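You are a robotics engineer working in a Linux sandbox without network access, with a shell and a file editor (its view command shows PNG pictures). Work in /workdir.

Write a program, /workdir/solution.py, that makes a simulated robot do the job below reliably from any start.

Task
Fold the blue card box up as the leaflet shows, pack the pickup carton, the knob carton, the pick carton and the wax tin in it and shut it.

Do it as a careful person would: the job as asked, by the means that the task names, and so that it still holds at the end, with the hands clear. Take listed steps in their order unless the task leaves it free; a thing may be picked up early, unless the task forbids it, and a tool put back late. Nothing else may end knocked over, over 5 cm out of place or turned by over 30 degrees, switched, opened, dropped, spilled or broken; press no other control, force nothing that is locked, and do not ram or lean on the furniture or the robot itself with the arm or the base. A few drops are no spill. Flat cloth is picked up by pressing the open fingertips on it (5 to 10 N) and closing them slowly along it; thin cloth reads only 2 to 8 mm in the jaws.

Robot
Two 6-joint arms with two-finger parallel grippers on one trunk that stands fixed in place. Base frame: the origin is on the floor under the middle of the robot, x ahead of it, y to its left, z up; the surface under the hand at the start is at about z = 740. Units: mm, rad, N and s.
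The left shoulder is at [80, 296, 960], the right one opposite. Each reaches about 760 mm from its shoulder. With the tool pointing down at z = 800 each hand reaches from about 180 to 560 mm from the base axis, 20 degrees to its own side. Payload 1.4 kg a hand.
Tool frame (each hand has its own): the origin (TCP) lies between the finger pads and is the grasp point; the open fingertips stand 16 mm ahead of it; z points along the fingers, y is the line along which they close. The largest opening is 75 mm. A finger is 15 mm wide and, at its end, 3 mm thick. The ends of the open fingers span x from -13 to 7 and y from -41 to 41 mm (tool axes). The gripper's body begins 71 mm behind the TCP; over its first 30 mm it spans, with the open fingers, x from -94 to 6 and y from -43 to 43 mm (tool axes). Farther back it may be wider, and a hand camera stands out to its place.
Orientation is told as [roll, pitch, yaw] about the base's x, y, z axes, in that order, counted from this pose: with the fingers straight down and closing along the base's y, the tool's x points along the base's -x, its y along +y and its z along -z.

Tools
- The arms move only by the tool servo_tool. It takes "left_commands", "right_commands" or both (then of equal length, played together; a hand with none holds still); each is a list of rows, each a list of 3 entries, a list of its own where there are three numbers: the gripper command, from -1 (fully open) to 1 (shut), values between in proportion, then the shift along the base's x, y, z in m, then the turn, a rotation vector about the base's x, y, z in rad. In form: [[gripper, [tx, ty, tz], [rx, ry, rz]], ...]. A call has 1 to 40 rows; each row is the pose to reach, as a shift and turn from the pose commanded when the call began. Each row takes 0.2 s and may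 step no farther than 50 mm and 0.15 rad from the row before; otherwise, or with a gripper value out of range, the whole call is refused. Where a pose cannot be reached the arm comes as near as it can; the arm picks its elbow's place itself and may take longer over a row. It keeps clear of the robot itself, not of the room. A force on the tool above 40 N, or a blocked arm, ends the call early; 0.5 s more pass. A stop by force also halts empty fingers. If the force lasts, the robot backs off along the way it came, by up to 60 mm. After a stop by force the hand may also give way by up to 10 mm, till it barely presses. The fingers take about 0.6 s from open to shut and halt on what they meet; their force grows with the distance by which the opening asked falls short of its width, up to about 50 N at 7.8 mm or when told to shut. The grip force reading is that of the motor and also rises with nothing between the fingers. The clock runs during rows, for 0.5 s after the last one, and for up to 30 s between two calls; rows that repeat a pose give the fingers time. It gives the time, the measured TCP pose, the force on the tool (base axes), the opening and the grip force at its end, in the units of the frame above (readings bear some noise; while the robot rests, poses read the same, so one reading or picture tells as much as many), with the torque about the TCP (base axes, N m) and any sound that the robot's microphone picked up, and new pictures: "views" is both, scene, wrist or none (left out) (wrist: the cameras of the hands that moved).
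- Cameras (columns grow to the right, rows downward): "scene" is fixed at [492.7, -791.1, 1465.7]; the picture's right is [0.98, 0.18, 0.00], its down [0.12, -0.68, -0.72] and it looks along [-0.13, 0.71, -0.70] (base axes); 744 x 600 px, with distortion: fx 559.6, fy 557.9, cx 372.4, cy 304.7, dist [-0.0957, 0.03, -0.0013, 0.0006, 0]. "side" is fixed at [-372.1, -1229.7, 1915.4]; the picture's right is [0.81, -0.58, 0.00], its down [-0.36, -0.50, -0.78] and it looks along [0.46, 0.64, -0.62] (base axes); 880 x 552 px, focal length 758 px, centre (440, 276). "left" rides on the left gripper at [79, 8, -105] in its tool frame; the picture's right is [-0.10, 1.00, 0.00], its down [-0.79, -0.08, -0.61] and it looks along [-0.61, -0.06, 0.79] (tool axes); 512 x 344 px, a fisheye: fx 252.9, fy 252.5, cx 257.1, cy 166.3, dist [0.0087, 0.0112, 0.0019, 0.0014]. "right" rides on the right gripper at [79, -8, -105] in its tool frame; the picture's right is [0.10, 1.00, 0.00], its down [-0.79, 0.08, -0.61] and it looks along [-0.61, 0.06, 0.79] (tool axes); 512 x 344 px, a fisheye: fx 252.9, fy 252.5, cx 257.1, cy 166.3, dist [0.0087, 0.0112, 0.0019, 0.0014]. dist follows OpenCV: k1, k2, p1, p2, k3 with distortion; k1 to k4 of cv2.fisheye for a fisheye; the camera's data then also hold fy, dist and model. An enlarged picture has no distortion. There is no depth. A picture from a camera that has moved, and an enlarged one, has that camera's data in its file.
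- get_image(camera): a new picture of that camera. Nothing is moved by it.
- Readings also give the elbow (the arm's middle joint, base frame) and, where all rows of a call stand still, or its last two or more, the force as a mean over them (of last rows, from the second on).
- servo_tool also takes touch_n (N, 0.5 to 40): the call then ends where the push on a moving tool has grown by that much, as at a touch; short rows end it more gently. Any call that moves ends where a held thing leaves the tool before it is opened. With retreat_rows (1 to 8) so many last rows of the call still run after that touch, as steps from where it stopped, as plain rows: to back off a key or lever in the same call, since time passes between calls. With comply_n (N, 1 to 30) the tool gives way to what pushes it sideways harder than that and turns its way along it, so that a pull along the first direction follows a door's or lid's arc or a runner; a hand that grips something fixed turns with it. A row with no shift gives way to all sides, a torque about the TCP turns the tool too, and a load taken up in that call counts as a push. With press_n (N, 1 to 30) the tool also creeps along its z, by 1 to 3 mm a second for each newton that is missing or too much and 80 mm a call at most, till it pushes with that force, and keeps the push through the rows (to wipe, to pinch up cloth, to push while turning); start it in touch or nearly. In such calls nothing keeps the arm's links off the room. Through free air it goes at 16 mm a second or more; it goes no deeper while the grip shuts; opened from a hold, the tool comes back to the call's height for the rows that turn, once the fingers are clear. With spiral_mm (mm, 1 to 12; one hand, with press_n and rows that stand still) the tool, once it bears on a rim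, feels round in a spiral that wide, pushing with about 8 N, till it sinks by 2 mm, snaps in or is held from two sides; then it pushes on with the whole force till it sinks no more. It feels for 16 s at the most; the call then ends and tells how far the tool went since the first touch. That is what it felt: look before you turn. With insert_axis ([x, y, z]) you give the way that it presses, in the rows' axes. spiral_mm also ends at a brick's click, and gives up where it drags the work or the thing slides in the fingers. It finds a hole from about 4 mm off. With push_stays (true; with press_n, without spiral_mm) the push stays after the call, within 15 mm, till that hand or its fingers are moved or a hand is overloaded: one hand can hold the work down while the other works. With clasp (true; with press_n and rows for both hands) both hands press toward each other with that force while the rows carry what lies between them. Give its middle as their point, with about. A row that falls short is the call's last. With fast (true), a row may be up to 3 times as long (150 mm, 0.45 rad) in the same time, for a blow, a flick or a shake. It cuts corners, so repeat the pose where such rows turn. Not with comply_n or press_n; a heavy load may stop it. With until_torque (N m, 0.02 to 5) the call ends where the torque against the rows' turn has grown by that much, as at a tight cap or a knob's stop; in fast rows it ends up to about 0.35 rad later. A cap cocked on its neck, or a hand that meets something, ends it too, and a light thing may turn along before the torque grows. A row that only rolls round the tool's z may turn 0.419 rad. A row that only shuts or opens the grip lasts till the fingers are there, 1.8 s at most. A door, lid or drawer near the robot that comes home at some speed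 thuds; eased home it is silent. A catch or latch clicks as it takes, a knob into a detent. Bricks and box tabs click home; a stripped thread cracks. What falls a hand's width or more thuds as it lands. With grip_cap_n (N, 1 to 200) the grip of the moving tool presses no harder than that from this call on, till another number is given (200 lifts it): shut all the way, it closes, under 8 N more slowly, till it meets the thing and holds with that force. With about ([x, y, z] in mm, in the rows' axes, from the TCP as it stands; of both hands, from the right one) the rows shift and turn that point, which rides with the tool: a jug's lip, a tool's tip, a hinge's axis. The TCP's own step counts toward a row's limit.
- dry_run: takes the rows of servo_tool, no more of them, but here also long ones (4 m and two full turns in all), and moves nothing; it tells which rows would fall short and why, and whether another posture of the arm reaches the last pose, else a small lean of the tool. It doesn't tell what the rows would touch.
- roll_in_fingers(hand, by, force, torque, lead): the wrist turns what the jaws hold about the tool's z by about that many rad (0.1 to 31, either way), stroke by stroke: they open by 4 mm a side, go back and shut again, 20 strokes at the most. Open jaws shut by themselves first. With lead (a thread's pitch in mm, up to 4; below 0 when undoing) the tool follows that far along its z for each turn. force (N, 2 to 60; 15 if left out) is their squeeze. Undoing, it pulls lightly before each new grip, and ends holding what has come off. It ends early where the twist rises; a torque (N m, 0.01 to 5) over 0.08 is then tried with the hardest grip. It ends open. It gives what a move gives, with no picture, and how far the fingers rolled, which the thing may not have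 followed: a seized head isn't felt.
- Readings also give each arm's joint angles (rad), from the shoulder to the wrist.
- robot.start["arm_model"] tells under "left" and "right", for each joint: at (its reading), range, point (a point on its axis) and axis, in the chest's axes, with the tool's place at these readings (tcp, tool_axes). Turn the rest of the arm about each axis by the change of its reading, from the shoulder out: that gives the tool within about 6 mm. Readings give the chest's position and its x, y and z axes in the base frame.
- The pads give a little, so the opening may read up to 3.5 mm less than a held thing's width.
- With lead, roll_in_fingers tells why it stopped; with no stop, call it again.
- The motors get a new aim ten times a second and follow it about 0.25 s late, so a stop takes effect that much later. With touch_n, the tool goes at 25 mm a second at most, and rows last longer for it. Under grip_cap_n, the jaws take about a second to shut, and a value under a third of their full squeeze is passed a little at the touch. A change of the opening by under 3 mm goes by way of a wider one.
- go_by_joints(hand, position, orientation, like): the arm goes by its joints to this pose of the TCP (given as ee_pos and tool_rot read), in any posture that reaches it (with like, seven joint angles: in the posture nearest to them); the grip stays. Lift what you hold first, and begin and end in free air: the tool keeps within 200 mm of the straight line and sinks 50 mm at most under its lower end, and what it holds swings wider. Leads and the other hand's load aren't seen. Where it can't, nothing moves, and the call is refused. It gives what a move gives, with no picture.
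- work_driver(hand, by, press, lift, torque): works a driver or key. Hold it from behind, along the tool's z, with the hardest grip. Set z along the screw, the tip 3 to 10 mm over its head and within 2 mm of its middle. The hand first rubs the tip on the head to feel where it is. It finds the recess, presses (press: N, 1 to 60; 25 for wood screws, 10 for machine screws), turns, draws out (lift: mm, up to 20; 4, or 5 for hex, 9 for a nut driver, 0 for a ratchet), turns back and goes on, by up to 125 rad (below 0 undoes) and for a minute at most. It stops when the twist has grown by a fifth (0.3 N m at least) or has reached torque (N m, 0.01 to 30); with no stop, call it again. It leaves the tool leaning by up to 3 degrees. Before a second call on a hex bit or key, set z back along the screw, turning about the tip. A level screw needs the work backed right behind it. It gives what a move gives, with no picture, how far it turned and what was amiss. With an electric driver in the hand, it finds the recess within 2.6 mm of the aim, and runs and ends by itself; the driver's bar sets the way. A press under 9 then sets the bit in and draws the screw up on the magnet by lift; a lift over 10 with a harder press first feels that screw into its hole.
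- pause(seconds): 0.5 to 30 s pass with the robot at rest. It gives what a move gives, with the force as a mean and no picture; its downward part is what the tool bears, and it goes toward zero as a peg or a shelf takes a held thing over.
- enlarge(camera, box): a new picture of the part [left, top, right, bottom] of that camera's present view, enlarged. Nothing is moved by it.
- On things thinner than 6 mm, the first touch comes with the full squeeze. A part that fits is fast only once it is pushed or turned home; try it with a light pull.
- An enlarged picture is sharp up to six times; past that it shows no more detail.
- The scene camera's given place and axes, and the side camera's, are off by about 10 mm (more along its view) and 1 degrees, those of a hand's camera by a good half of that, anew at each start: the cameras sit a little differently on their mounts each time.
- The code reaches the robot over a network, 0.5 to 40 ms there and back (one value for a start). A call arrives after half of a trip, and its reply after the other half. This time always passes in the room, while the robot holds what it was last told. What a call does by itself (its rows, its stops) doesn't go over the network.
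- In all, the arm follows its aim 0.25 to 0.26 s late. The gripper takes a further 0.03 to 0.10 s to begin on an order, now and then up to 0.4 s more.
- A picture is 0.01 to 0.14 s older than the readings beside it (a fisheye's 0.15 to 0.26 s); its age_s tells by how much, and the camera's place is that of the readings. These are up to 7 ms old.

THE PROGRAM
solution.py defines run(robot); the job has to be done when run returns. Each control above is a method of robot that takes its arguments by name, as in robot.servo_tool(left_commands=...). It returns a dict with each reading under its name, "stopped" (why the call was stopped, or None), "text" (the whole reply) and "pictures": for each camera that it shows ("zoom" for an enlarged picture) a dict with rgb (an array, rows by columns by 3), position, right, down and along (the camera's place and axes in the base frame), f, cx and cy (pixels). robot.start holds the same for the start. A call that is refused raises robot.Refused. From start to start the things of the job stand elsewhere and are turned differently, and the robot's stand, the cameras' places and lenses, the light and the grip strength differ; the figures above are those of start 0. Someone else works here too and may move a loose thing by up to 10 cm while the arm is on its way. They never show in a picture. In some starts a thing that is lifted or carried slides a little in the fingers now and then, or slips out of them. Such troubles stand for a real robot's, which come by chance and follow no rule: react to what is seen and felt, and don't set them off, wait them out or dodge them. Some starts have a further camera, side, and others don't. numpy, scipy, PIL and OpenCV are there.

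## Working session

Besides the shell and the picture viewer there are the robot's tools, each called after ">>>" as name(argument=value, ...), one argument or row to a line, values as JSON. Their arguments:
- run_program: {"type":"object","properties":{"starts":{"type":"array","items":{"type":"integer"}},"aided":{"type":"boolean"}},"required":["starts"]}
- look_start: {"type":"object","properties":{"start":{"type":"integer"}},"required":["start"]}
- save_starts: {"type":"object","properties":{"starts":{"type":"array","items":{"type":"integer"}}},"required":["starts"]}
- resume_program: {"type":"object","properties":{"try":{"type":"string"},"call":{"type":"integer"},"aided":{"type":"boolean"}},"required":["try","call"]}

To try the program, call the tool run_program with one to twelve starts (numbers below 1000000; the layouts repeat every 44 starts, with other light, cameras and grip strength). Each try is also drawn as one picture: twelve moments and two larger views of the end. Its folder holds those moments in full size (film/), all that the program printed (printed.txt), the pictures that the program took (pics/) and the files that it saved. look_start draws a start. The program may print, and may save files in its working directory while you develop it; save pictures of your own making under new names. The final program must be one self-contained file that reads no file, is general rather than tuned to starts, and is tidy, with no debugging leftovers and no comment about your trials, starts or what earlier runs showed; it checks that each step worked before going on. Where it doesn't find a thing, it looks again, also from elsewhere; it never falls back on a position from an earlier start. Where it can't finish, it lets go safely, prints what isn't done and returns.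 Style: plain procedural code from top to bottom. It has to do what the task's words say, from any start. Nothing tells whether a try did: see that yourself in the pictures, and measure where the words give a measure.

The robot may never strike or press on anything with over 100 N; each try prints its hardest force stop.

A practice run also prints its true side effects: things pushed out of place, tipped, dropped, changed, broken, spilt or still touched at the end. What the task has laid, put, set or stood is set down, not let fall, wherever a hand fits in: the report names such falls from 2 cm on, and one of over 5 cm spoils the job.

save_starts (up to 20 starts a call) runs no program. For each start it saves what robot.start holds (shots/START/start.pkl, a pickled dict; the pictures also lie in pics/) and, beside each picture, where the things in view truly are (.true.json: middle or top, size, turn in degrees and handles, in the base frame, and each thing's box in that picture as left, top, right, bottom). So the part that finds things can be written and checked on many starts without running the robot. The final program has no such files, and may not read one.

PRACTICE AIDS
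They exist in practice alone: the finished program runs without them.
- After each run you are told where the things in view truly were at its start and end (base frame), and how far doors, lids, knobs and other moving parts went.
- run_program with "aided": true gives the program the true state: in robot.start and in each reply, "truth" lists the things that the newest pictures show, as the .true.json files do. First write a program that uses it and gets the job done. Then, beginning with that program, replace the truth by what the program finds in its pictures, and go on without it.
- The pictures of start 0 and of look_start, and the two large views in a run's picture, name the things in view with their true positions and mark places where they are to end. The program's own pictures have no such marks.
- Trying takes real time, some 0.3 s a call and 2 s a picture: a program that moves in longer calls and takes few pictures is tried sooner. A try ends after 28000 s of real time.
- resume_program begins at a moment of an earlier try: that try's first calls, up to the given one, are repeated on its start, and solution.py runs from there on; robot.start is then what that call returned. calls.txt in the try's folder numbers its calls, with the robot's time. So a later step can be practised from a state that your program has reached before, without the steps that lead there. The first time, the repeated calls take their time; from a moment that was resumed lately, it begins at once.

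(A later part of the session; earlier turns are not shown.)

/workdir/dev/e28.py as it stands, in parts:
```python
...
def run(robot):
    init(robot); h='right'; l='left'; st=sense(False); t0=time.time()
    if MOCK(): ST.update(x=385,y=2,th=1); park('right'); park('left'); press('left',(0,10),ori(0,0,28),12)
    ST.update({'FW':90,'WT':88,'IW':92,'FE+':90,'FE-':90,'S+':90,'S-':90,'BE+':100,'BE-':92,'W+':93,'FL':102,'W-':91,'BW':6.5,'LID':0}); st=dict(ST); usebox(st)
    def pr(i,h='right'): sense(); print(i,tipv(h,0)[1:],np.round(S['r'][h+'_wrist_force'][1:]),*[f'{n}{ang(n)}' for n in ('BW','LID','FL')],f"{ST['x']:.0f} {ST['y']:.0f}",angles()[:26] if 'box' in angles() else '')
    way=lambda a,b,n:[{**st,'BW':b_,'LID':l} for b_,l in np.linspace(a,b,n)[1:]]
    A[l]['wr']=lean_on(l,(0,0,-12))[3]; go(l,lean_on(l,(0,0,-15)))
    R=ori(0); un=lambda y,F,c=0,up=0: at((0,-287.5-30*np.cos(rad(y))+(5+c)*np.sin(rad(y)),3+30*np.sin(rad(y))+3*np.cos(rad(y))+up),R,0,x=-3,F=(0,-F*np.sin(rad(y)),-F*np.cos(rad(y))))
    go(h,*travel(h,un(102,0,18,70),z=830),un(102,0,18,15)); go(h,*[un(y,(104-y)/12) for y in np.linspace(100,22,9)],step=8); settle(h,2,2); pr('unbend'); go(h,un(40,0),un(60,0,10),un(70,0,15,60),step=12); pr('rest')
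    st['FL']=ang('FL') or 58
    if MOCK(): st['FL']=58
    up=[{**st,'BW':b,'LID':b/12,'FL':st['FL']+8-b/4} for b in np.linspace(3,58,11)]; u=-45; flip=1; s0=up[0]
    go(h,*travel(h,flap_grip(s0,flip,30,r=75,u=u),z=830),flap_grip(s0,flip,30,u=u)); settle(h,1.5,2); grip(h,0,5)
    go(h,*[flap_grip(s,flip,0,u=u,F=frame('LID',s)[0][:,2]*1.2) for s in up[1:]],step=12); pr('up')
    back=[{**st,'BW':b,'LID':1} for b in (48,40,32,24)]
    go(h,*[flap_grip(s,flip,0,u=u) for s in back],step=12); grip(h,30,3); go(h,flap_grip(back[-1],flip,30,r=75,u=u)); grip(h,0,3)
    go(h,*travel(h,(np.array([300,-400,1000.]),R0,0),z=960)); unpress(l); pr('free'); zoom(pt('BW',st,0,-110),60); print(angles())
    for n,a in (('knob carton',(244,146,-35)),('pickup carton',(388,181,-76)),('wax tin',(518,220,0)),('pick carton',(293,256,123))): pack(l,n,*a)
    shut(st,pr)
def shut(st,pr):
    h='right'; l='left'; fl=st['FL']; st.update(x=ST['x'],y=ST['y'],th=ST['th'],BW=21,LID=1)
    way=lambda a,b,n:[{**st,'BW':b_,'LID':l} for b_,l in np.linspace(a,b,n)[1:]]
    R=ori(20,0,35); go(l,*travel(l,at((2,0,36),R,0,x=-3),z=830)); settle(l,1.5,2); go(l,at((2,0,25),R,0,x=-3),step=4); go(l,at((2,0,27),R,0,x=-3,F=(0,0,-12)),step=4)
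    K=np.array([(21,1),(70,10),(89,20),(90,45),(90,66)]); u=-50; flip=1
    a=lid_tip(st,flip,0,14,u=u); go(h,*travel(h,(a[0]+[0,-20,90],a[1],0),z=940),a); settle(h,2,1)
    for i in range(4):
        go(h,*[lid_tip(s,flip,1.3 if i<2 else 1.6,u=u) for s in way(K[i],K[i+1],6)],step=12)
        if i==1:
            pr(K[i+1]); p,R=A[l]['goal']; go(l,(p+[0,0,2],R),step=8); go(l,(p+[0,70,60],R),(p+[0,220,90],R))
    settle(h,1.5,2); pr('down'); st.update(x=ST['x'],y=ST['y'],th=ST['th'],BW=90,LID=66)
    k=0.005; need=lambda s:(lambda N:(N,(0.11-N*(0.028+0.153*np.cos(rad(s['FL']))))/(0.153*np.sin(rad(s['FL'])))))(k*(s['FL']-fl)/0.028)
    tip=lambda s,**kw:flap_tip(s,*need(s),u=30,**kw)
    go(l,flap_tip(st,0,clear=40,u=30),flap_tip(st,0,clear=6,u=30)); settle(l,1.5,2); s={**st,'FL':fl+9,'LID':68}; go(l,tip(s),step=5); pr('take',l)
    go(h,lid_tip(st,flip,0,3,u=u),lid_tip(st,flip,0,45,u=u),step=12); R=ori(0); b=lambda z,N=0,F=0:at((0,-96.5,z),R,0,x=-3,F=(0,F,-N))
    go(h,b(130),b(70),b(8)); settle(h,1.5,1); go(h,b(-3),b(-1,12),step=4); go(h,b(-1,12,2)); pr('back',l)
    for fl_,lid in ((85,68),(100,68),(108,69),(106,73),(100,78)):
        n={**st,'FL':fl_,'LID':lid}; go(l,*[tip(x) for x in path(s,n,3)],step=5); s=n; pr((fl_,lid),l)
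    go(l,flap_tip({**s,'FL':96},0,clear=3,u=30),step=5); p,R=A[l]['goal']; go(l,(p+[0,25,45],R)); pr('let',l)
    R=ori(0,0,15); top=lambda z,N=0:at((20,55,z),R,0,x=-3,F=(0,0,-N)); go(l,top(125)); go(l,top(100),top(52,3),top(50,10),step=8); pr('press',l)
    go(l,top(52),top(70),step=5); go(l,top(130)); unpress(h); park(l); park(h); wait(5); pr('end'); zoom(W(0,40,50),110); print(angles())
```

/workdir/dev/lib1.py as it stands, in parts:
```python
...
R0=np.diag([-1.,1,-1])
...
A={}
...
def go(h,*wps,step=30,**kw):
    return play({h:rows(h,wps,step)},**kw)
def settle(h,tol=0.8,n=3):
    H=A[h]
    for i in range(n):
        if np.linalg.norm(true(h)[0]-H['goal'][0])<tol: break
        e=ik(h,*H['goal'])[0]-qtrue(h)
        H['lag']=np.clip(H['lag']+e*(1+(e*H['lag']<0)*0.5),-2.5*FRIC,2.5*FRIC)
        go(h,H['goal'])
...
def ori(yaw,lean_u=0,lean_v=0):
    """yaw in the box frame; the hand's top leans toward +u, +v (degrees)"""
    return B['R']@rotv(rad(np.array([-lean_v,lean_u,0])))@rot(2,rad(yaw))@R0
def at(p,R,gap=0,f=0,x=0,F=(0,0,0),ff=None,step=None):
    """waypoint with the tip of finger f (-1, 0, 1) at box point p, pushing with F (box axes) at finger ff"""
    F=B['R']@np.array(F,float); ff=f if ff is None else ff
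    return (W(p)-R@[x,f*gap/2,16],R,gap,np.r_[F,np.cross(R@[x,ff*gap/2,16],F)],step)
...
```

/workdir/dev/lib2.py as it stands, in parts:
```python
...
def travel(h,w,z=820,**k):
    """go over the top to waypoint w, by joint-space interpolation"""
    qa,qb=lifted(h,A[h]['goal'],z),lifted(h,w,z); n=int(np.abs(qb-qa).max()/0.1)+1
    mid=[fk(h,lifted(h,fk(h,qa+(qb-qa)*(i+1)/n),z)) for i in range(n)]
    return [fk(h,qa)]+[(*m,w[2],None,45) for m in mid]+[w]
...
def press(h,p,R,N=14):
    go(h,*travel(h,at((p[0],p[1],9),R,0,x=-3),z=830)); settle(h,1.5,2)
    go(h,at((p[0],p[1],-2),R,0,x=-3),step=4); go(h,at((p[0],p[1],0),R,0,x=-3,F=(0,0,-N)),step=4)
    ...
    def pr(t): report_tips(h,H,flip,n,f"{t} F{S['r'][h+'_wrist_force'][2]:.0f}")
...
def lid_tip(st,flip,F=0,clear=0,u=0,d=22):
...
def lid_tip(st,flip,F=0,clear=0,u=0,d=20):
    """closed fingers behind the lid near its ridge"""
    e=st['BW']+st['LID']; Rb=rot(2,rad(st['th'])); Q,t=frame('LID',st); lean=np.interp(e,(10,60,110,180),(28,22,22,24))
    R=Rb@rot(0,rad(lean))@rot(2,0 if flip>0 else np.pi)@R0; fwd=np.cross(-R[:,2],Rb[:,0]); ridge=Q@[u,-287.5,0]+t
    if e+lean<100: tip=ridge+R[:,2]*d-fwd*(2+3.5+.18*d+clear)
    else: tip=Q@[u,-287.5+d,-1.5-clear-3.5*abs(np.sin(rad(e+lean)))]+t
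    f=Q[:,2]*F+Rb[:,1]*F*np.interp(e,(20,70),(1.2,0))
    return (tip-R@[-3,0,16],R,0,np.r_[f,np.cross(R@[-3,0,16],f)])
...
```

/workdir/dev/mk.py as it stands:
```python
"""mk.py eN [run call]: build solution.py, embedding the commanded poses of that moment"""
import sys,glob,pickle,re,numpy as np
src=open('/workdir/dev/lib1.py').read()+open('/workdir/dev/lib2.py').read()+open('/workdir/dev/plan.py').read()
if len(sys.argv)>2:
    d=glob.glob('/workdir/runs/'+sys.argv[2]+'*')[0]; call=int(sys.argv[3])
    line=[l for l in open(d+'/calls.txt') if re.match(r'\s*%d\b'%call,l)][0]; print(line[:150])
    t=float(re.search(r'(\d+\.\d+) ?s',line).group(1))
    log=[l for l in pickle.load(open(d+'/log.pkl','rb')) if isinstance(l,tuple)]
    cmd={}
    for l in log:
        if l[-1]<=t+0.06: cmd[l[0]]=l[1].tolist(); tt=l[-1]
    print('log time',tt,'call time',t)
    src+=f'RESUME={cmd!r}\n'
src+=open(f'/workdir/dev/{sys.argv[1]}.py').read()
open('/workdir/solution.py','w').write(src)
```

View /tmp/m.png

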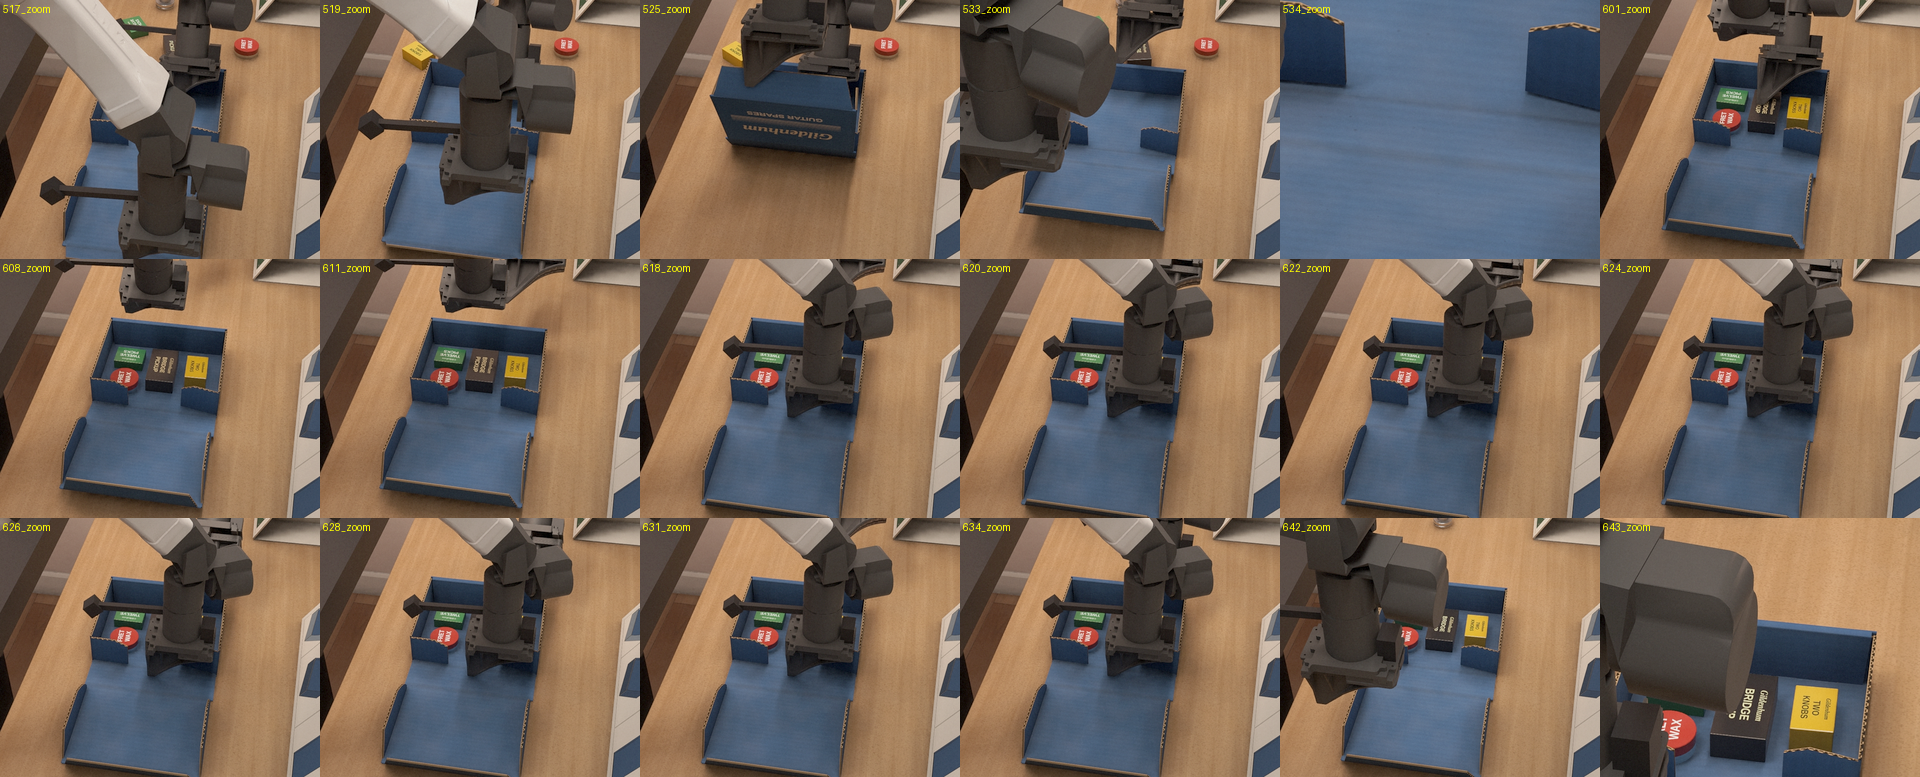

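```bash
cd /workdir; grep -n enlarge runs/079_start0/calls.txt | sed -n '/^4[4-9]/p' | tail -5; python3 - <<'E'
s=open('/workdir/dev/e28.py').read()
a=s.index("    A[l]['wr']"); b=s.index("    for n,a in (('knob")
s=s[:a]+"    st['FL']=50\n"+s[b:]
s=s.replace("press('left',(0,10),ori(0,0,28),12)\n","go(h,*travel(h,(np.array([300,-400,1000.]),R0,0),z=960))\n",1)
s=s.replace("BW=21,LID=1","BW=17,LID=0").replace("(21,1),(70,10)","(17,0),(70,10)")
s=s.replace("a=lid_tip(st,flip,0,14,u=u); go(h,*travel(h,(a[0]+[0,-20,90],a[1],0),z=940),a)","a=lid_tip(st,flip,0,35,u=u); go(h,*travel(h,(a[0]+[0,-20,90],a[1],0),z=940),a,lid_tip(st,flip,0,10,u=u))")
open('/workdir/dev/e29.py','w').write(s)
E
```

```text
451:451 828.8 s enlarge
453:453 831.1 s enlarge
459:459 841.6 s enlarge
467:467 853.6 s enlarge
468:468 853.6 s enlarge
```

```bash
cd /workdir; python3 dev/mk.py e29 079 468; python3 dev/mock.py | grep -E 'plan|mock|tight|LIMIT|Error|flip'
```

```text
468 853.6 s enlarge

log time 853.6 call time 853.6
mock ok 98 calls 148 s
tight (call: arms, body) {4: (99, -3), 5: (99, 3), 6: (99, 0), 7: (99, 1), 8: (99, -7), 9: (99, -7), 10: (99, -3)}
```

>>> resume_program(
  try="079_start0",
  call=468,
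  aided=true,
)

```text
start 0: the program ran to its end; ended at 966 s after 73 calls; force stops 0; side effects: order box lid is still touched; picture: runs/080_start0/film.png
truly, at the start (base frame, mm): blue card box middle [354.0, -99.0, 741.0], turned -155.0 degrees; pickup carton middle [388.0, 181.0, 753.0], turned -76.0 degrees; blue card box inside top [355.0, -100.0, 743.0], turned -155.0 degrees; knob carton middle [244.0, 146.0, 752.0], turned -35.0 degrees; pick carton middle [293.0, 256.0, 749.0], turned 123.0 degrees; wax tin middle [518.0, 220.0, 749.0], turned 92.0 degrees; blue card box right front ear middle [192.0, -56.0, 741.0], turned to -0.0 degrees (shut 90.0, open 0.0); blue card box right side middle [238.0, -153.0, 741.0], turned to -0.0 degrees (shut 90.0, open 0.0); blue card box front wall middle [308.0, -1.0, 741.0], turned to -0.0 degrees (shut 90.0, open 0.0); blue card box wall top middle [295.0, 26.0, 741.0], turned to 0.0 degrees (shut 90.0, open 0.0); new roller middle [338.0, 360.0, 758.0], turned -70.0 degrees; blue card box inner wall middle [283.0, 53.0, 741.0], turned to 0.0 degrees (shut 90.0, open 0.0); blue card box right back ear middle [284.0, -250.0, 741.0], turned to 0.0 degrees (shut 90.0, open 0.0); blue card box back wall middle [400.0, -196.0, 741.0], turned to -0.0 degrees (shut 90.0, open 0.0); crank middle [353.0, 485.0, 805.0], turned -90.0 degrees; blue card box left front ear middle [424.0, 53.0, 741.0], turned to -0.0 degrees (shut 90.0, open 0.0)
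truly, at the end (base frame, mm): blue card box middle [395.0, 82.0, 741.0], turned 159.0 degrees; pickup carton middle [397.0, 82.0, 756.0], turned -111.0 degrees; blue card box inside top [394.0, 81.0, 743.0], turned 159.0 degrees; knob carton middle [453.0, 67.0, 755.0], turned -110.0 degrees; pick carton middle [352.0, 129.0, 752.0], turned 158.0 degrees; wax tin middle [330.0, 71.0, 752.0], turned 72.0 degrees; blue card box lid middle [375.0, 32.0, 866.0], turned to 20.1 degrees (shut 90.0, open 0.0); blue card box right lid wing middle [292.0, 86.0, 862.0], turned to 90.5 degrees (shut 90.0, open 0.0); blue card box right back ear middle [299.0, 36.0, 768.0], turned to 90.3 degrees (shut 90.0, open 0.0); blue card box back wall middle [365.0, 7.0, 768.0], turned to 90.5 degrees (shut 90.0, open 0.0); blue card box lid flap middle [393.0, 78.0, 941.0], turned to 60.8 degrees (shut 90.0, open 0.0); blue card box wall top middle [423.0, 156.0, 794.0], turned to 92.6 degrees (shut 90.0, open 0.0); blue card box front wall middle [424.0, 159.0, 768.0], turned to 89.5 degrees (shut 90.0, open 0.0); blue card box right side middle [300.0, 119.0, 768.0], turned to 89.5 degrees (shut 90.0, open 0.0); blue card box inner wall middle [422.0, 152.0, 768.0], turned to 86.6 degrees (shut 90.0, open 0.0); blue card box left lid wing middle [472.0, 16.0, 862.0], turned to 93.2 degrees (shut 90.0, open 0.0)
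truly, parts that move: blue card box right front ear turns from 90 (shut) to 0 (open) degrees: -0 at the start, -0 to -0 on the way, -0 at the end; blue card box right side turns from 90 (shut) to 0 (open) degrees: -0 at the start, -0 to 89.5 on the way, 89.5 at the end; blue card box front wall turns from 90 (shut) to 0 (open) degrees: -0 at the start, -0 to 89.5 on the way, 89.5 at the end; blue card box wall top turns from 90 (shut) to 0 (open) degrees: 0 at the start, 0 to 92.7 on the way, 92.6 at the end; blue card box inner wall turns from 90 (shut) to 0 (open) degrees: 0 at the start, 0 to 86.6 on the way, 86.6 at the end; blue card box right back ear turns from 90 (shut) to 0 (open) degrees: 0 at the start, 0 to 91.6 on the way, 90.3 at the end; blue card box back wall turns from 90 (shut) to 0 (open) degrees: -0 at the start, -0 to 90.5 on the way, 90.5 at the end; blue card box left front ear turns from 90 (shut) to 0 (open) degrees: -0 at the start, -0 to 89.6 on the way, 89.6 at the end
knob carton 35.2 49.7 35.2
pickup carton 45.8 49.8 45.8
wax tin 46.0 49.7 46.0
pick carton 36.1 50.4 36.1
[89 20] [-45.6 181.1] [-4. -1.] BW90.5 LID15.4 FL60.8 390 2 
down [-64.2 107.6] [-4.  1.] BW90.5 LID20.1 FL60.8 395 82 
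LIMIT left [460.9 178.3 894.2] [  4.   62.8  40.4  93.9  48.2 -23.7] -0.1
```

```bash
cd /workdir; python3 dev/mont.py last '*zoom' 5 320 0.75 -13::
```

```text
/workdir/runs/080_start0 3
```

View /tmp/m.png

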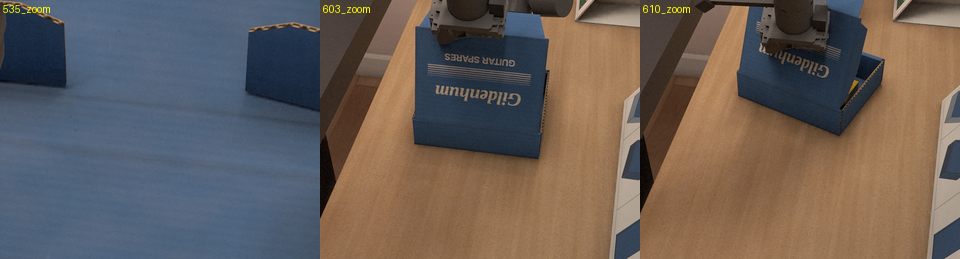

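```bash
cd /workdir; python3 - <<'E'
s=open('/workdir/dev/e29.py').read()
s=s.replace("st['FL']=50","st['FL']=58")
s=s.replace("R=ori(20,0,35); go(l,*travel(l,at((2,0,36),R,0,x=-3),z=830)); settle(l,1.5,2); go(l,at((2,0,25),R,0,x=-3),step=4); go(l,at((2,0,27),R,0,x=-3,F=(0,0,-12)),step=4)","R=ori(0,0,40); go(l,*travel(l,at((-4,10,36),R,0,x=-3),z=830)); settle(l,1.5,2); go(l,at((-4,10,25),R,0,x=-3),step=4); go(l,at((-4,10,27),R,0,x=-3,F=(0,0,-11)),step=4)")
s=s.replace("(70,10),(89,20),(90,45),(90,66)]); u=-50","(75,12),(90,40),(90,52),(90,66)]); u=-35").replace("1.3 if i<2 else 1.6","1.3 if i<1 else 1.6")
s=s.replace("go(l,(p+[0,70,60],R),(p+[0,220,90],R))","go(l,(p+[0,75,52],R),(p+[0,200,70],R)); pr('off')").replace("u=30","u=45")
open('/workdir/dev/e29.py','w').write(s)
E
python3 dev/mk.py e29 079 468; python3 dev/mock.py | grep -E 'plan|mock|tight|LIMIT|Error|flip'
```

```text
468 853.6 s enlarge

log time 853.6 call time 853.6
mock ok 98 calls 146 s
tight (call: arms, body) {4: (99, -3), 5: (99, 3), 6: (99, 0), 7: (99, 1), 8: (99, -7), 9: (99, -7), 10: (99, -3)}
```

>>> resume_program(
  try="079_start0",
  call=468,
  aided=true,
)

```text
start 0: the program ran to its end; ended at 1020 s after 119 calls; force stops 0; side effects: none; picture: runs/081_start0/film.png
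truly, at the start (base frame, mm): blue card box middle [354.0, -99.0, 741.0], turned -155.0 degrees; pickup carton middle [388.0, 181.0, 753.0], turned -76.0 degrees; blue card box inside top [355.0, -100.0, 743.0], turned -155.0 degrees; knob carton middle [244.0, 146.0, 752.0], turned -35.0 degrees; pick carton middle [293.0, 256.0, 749.0], turned 123.0 degrees; wax tin middle [518.0, 220.0, 749.0], turned 92.0 degrees; blue card box right front ear middle [192.0, -56.0, 741.0], turned to -0.0 degrees (shut 90.0, open 0.0); blue card box right side middle [238.0, -153.0, 741.0], turned to -0.0 degrees (shut 90.0, open 0.0); blue card box front wall middle [308.0, -1.0, 741.0], turned to -0.0 degrees (shut 90.0, open 0.0); blue card box wall top middle [295.0, 26.0, 741.0], turned to 0.0 degrees (shut 90.0, open 0.0); new roller middle [338.0, 360.0, 758.0], turned -70.0 degrees; blue card box inner wall middle [283.0, 53.0, 741.0], turned to 0.0 degrees (shut 90.0, open 0.0); blue card box right back ear middle [284.0, -250.0, 741.0], turned to 0.0 degrees (shut 90.0, open 0.0); blue card box back wall middle [400.0, -196.0, 741.0], turned to -0.0 degrees (shut 90.0, open 0.0); crank middle [353.0, 485.0, 805.0], turned -90.0 degrees; blue card box left front ear middle [424.0, 53.0, 741.0], turned to -0.0 degrees (shut 90.0, open 0.0)
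truly, at the end (base frame, mm): blue card box middle [390.0, 4.0, 741.0], turned -179.0 degrees; pickup carton middle [392.0, 2.0, 756.0], turned -88.0 degrees; blue card box inside top [390.0, 3.0, 743.0], turned -179.0 degrees; knob carton middle [450.0, 12.0, 755.0], turned -88.0 degrees; pick carton middle [332.0, 32.0, 752.0], turned -179.0 degrees; wax tin middle [334.0, -31.0, 752.0], turned -179.0 degrees; new roller middle [338.0, 360.0, 758.0], turned -70.0 degrees; crank middle [353.0, 485.0, 805.0], turned -90.0 degrees; blue card box lid flap middle [391.0, -117.0, 949.0], turned to 48.6 degrees (shut 90.0, open 0.0); red thumb nut middle [353.0, 520.0, 813.0], turned -90.0 degrees; small black nut middle [376.0, 487.0, 779.0], turned -90.0 degrees; blue card box right lid wing middle [294.0, -104.0, 862.0], turned to 90.6 degrees (shut 90.0, open 0.0); blue card box lid middle [391.0, -123.0, 856.0], turned to 35.7 degrees (shut 90.0, open 0.0); white spacer middle [353.0, 520.0, 802.0], turned -93.0 degrees; brass guide roller middle [376.0, 487.0, 767.0], turned -90.0 degrees; rusty roller middle [353.0, 520.0, 778.0], turned -90.0 degrees
truly, parts that move: blue card box right front ear turns from 90 (shut) to 0 (open) degrees: -0 at the start, -0 to 89.6 on the way, 89.6 at the end; blue card box right side turns from 90 (shut) to 0 (open) degrees: -0 at the start, -0 to 89.5 on the way, 89.5 at the end; blue card box front wall turns from 90 (shut) to 0 (open) degrees: -0 at the start, -0 to 89.5 on the way, 89.5 at the end; blue card box wall top turns from 90 (shut) to 0 (open) degrees: 0 at the start, 0 to 92.6 on the way, 92.6 at the end; blue card box inner wall turns from 90 (shut) to 0 (open) degrees: 0 at the start, 0 to 86.7 on the way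, 86.7 at the end; blue card box right back ear turns from 90 (shut) to 0 (open) degrees: 0 at the start, 0 to 91.6 on the way, 90.1 at the end; blue card box back wall turns from 90 (shut) to 0 (open) degrees: -0 at the start, -0 to 90.5 on the way, 67.2 at the end; blue card box left front ear turns from 90 (shut) to 0 (open) degrees: -0 at the start, -0 to 89.6 on the way, 89.6 at the end
knob carton 35.2 49.7 35.2
pickup carton 45.8 49.6 45.8
wax tin 46.0 49.7 TEXT stopped in row 6 (left hand): the held thing left the tool; the commanded pose is now the measured one
wax tin 45.9 50.1 45.9
pick carton 36.1 50.2 36.1
[90 40] [ -0.7 157.2] [-5. -1.] BW90.5 LID37.7 FL60.9 390 3 
off [ -0.4 157.3] [-4.  0.] BW90.5 LID37.8 FL60.9 390 3 
down [ 36.2 109.4] [-0.  1.] BWNone LID65.0 FL60.9 390 3 
take [79.4 92.3] [1. 2.] BWNone LID65.2 FL69.5 390 3 
back [79.1 92.1] [0. 2.] BW90.4 LID64.9 FL71.1 390 3 
(85, 68) [67.8 90.1] [2. 2.] BW90.3 LID63.1 FL92.8 390 3 
(100, 68) [56.2 88.5] [3. 2.] BW90.3 LID62.0 FL112.7 390 3 
(108, 69) [46.5 87.6] [2. 1.] BW89.9 LID40.2 FL93.1 390 3 
(106, 73) [45.5 80.9] [0. 2.] BW89.8 LID39.3 FL67.9 390 3 
(100, 78) [51.5 70.1] [-1.  2.] BW89.8 LIDNone FL67.9 390 3 
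let [104.7 104.2] [-1. -3.] BW89.5 LID39.3 FL67.9 390 3 
press [65.2 36.4] [-1.  6.] BW89.3 LID52.2 FL108.4 390 3 
end [-334.9  175. ] [-0.  1.] BWNone LID35.7 FL48.6 390 4 
| FL48.6 W-90.6 LID35.7
```

```bash
cd /workdir; python3 dev/mont.py last '*zoom' 5 320 0.75 -14::
```

```text
/workdir/runs/081_start0 14
```

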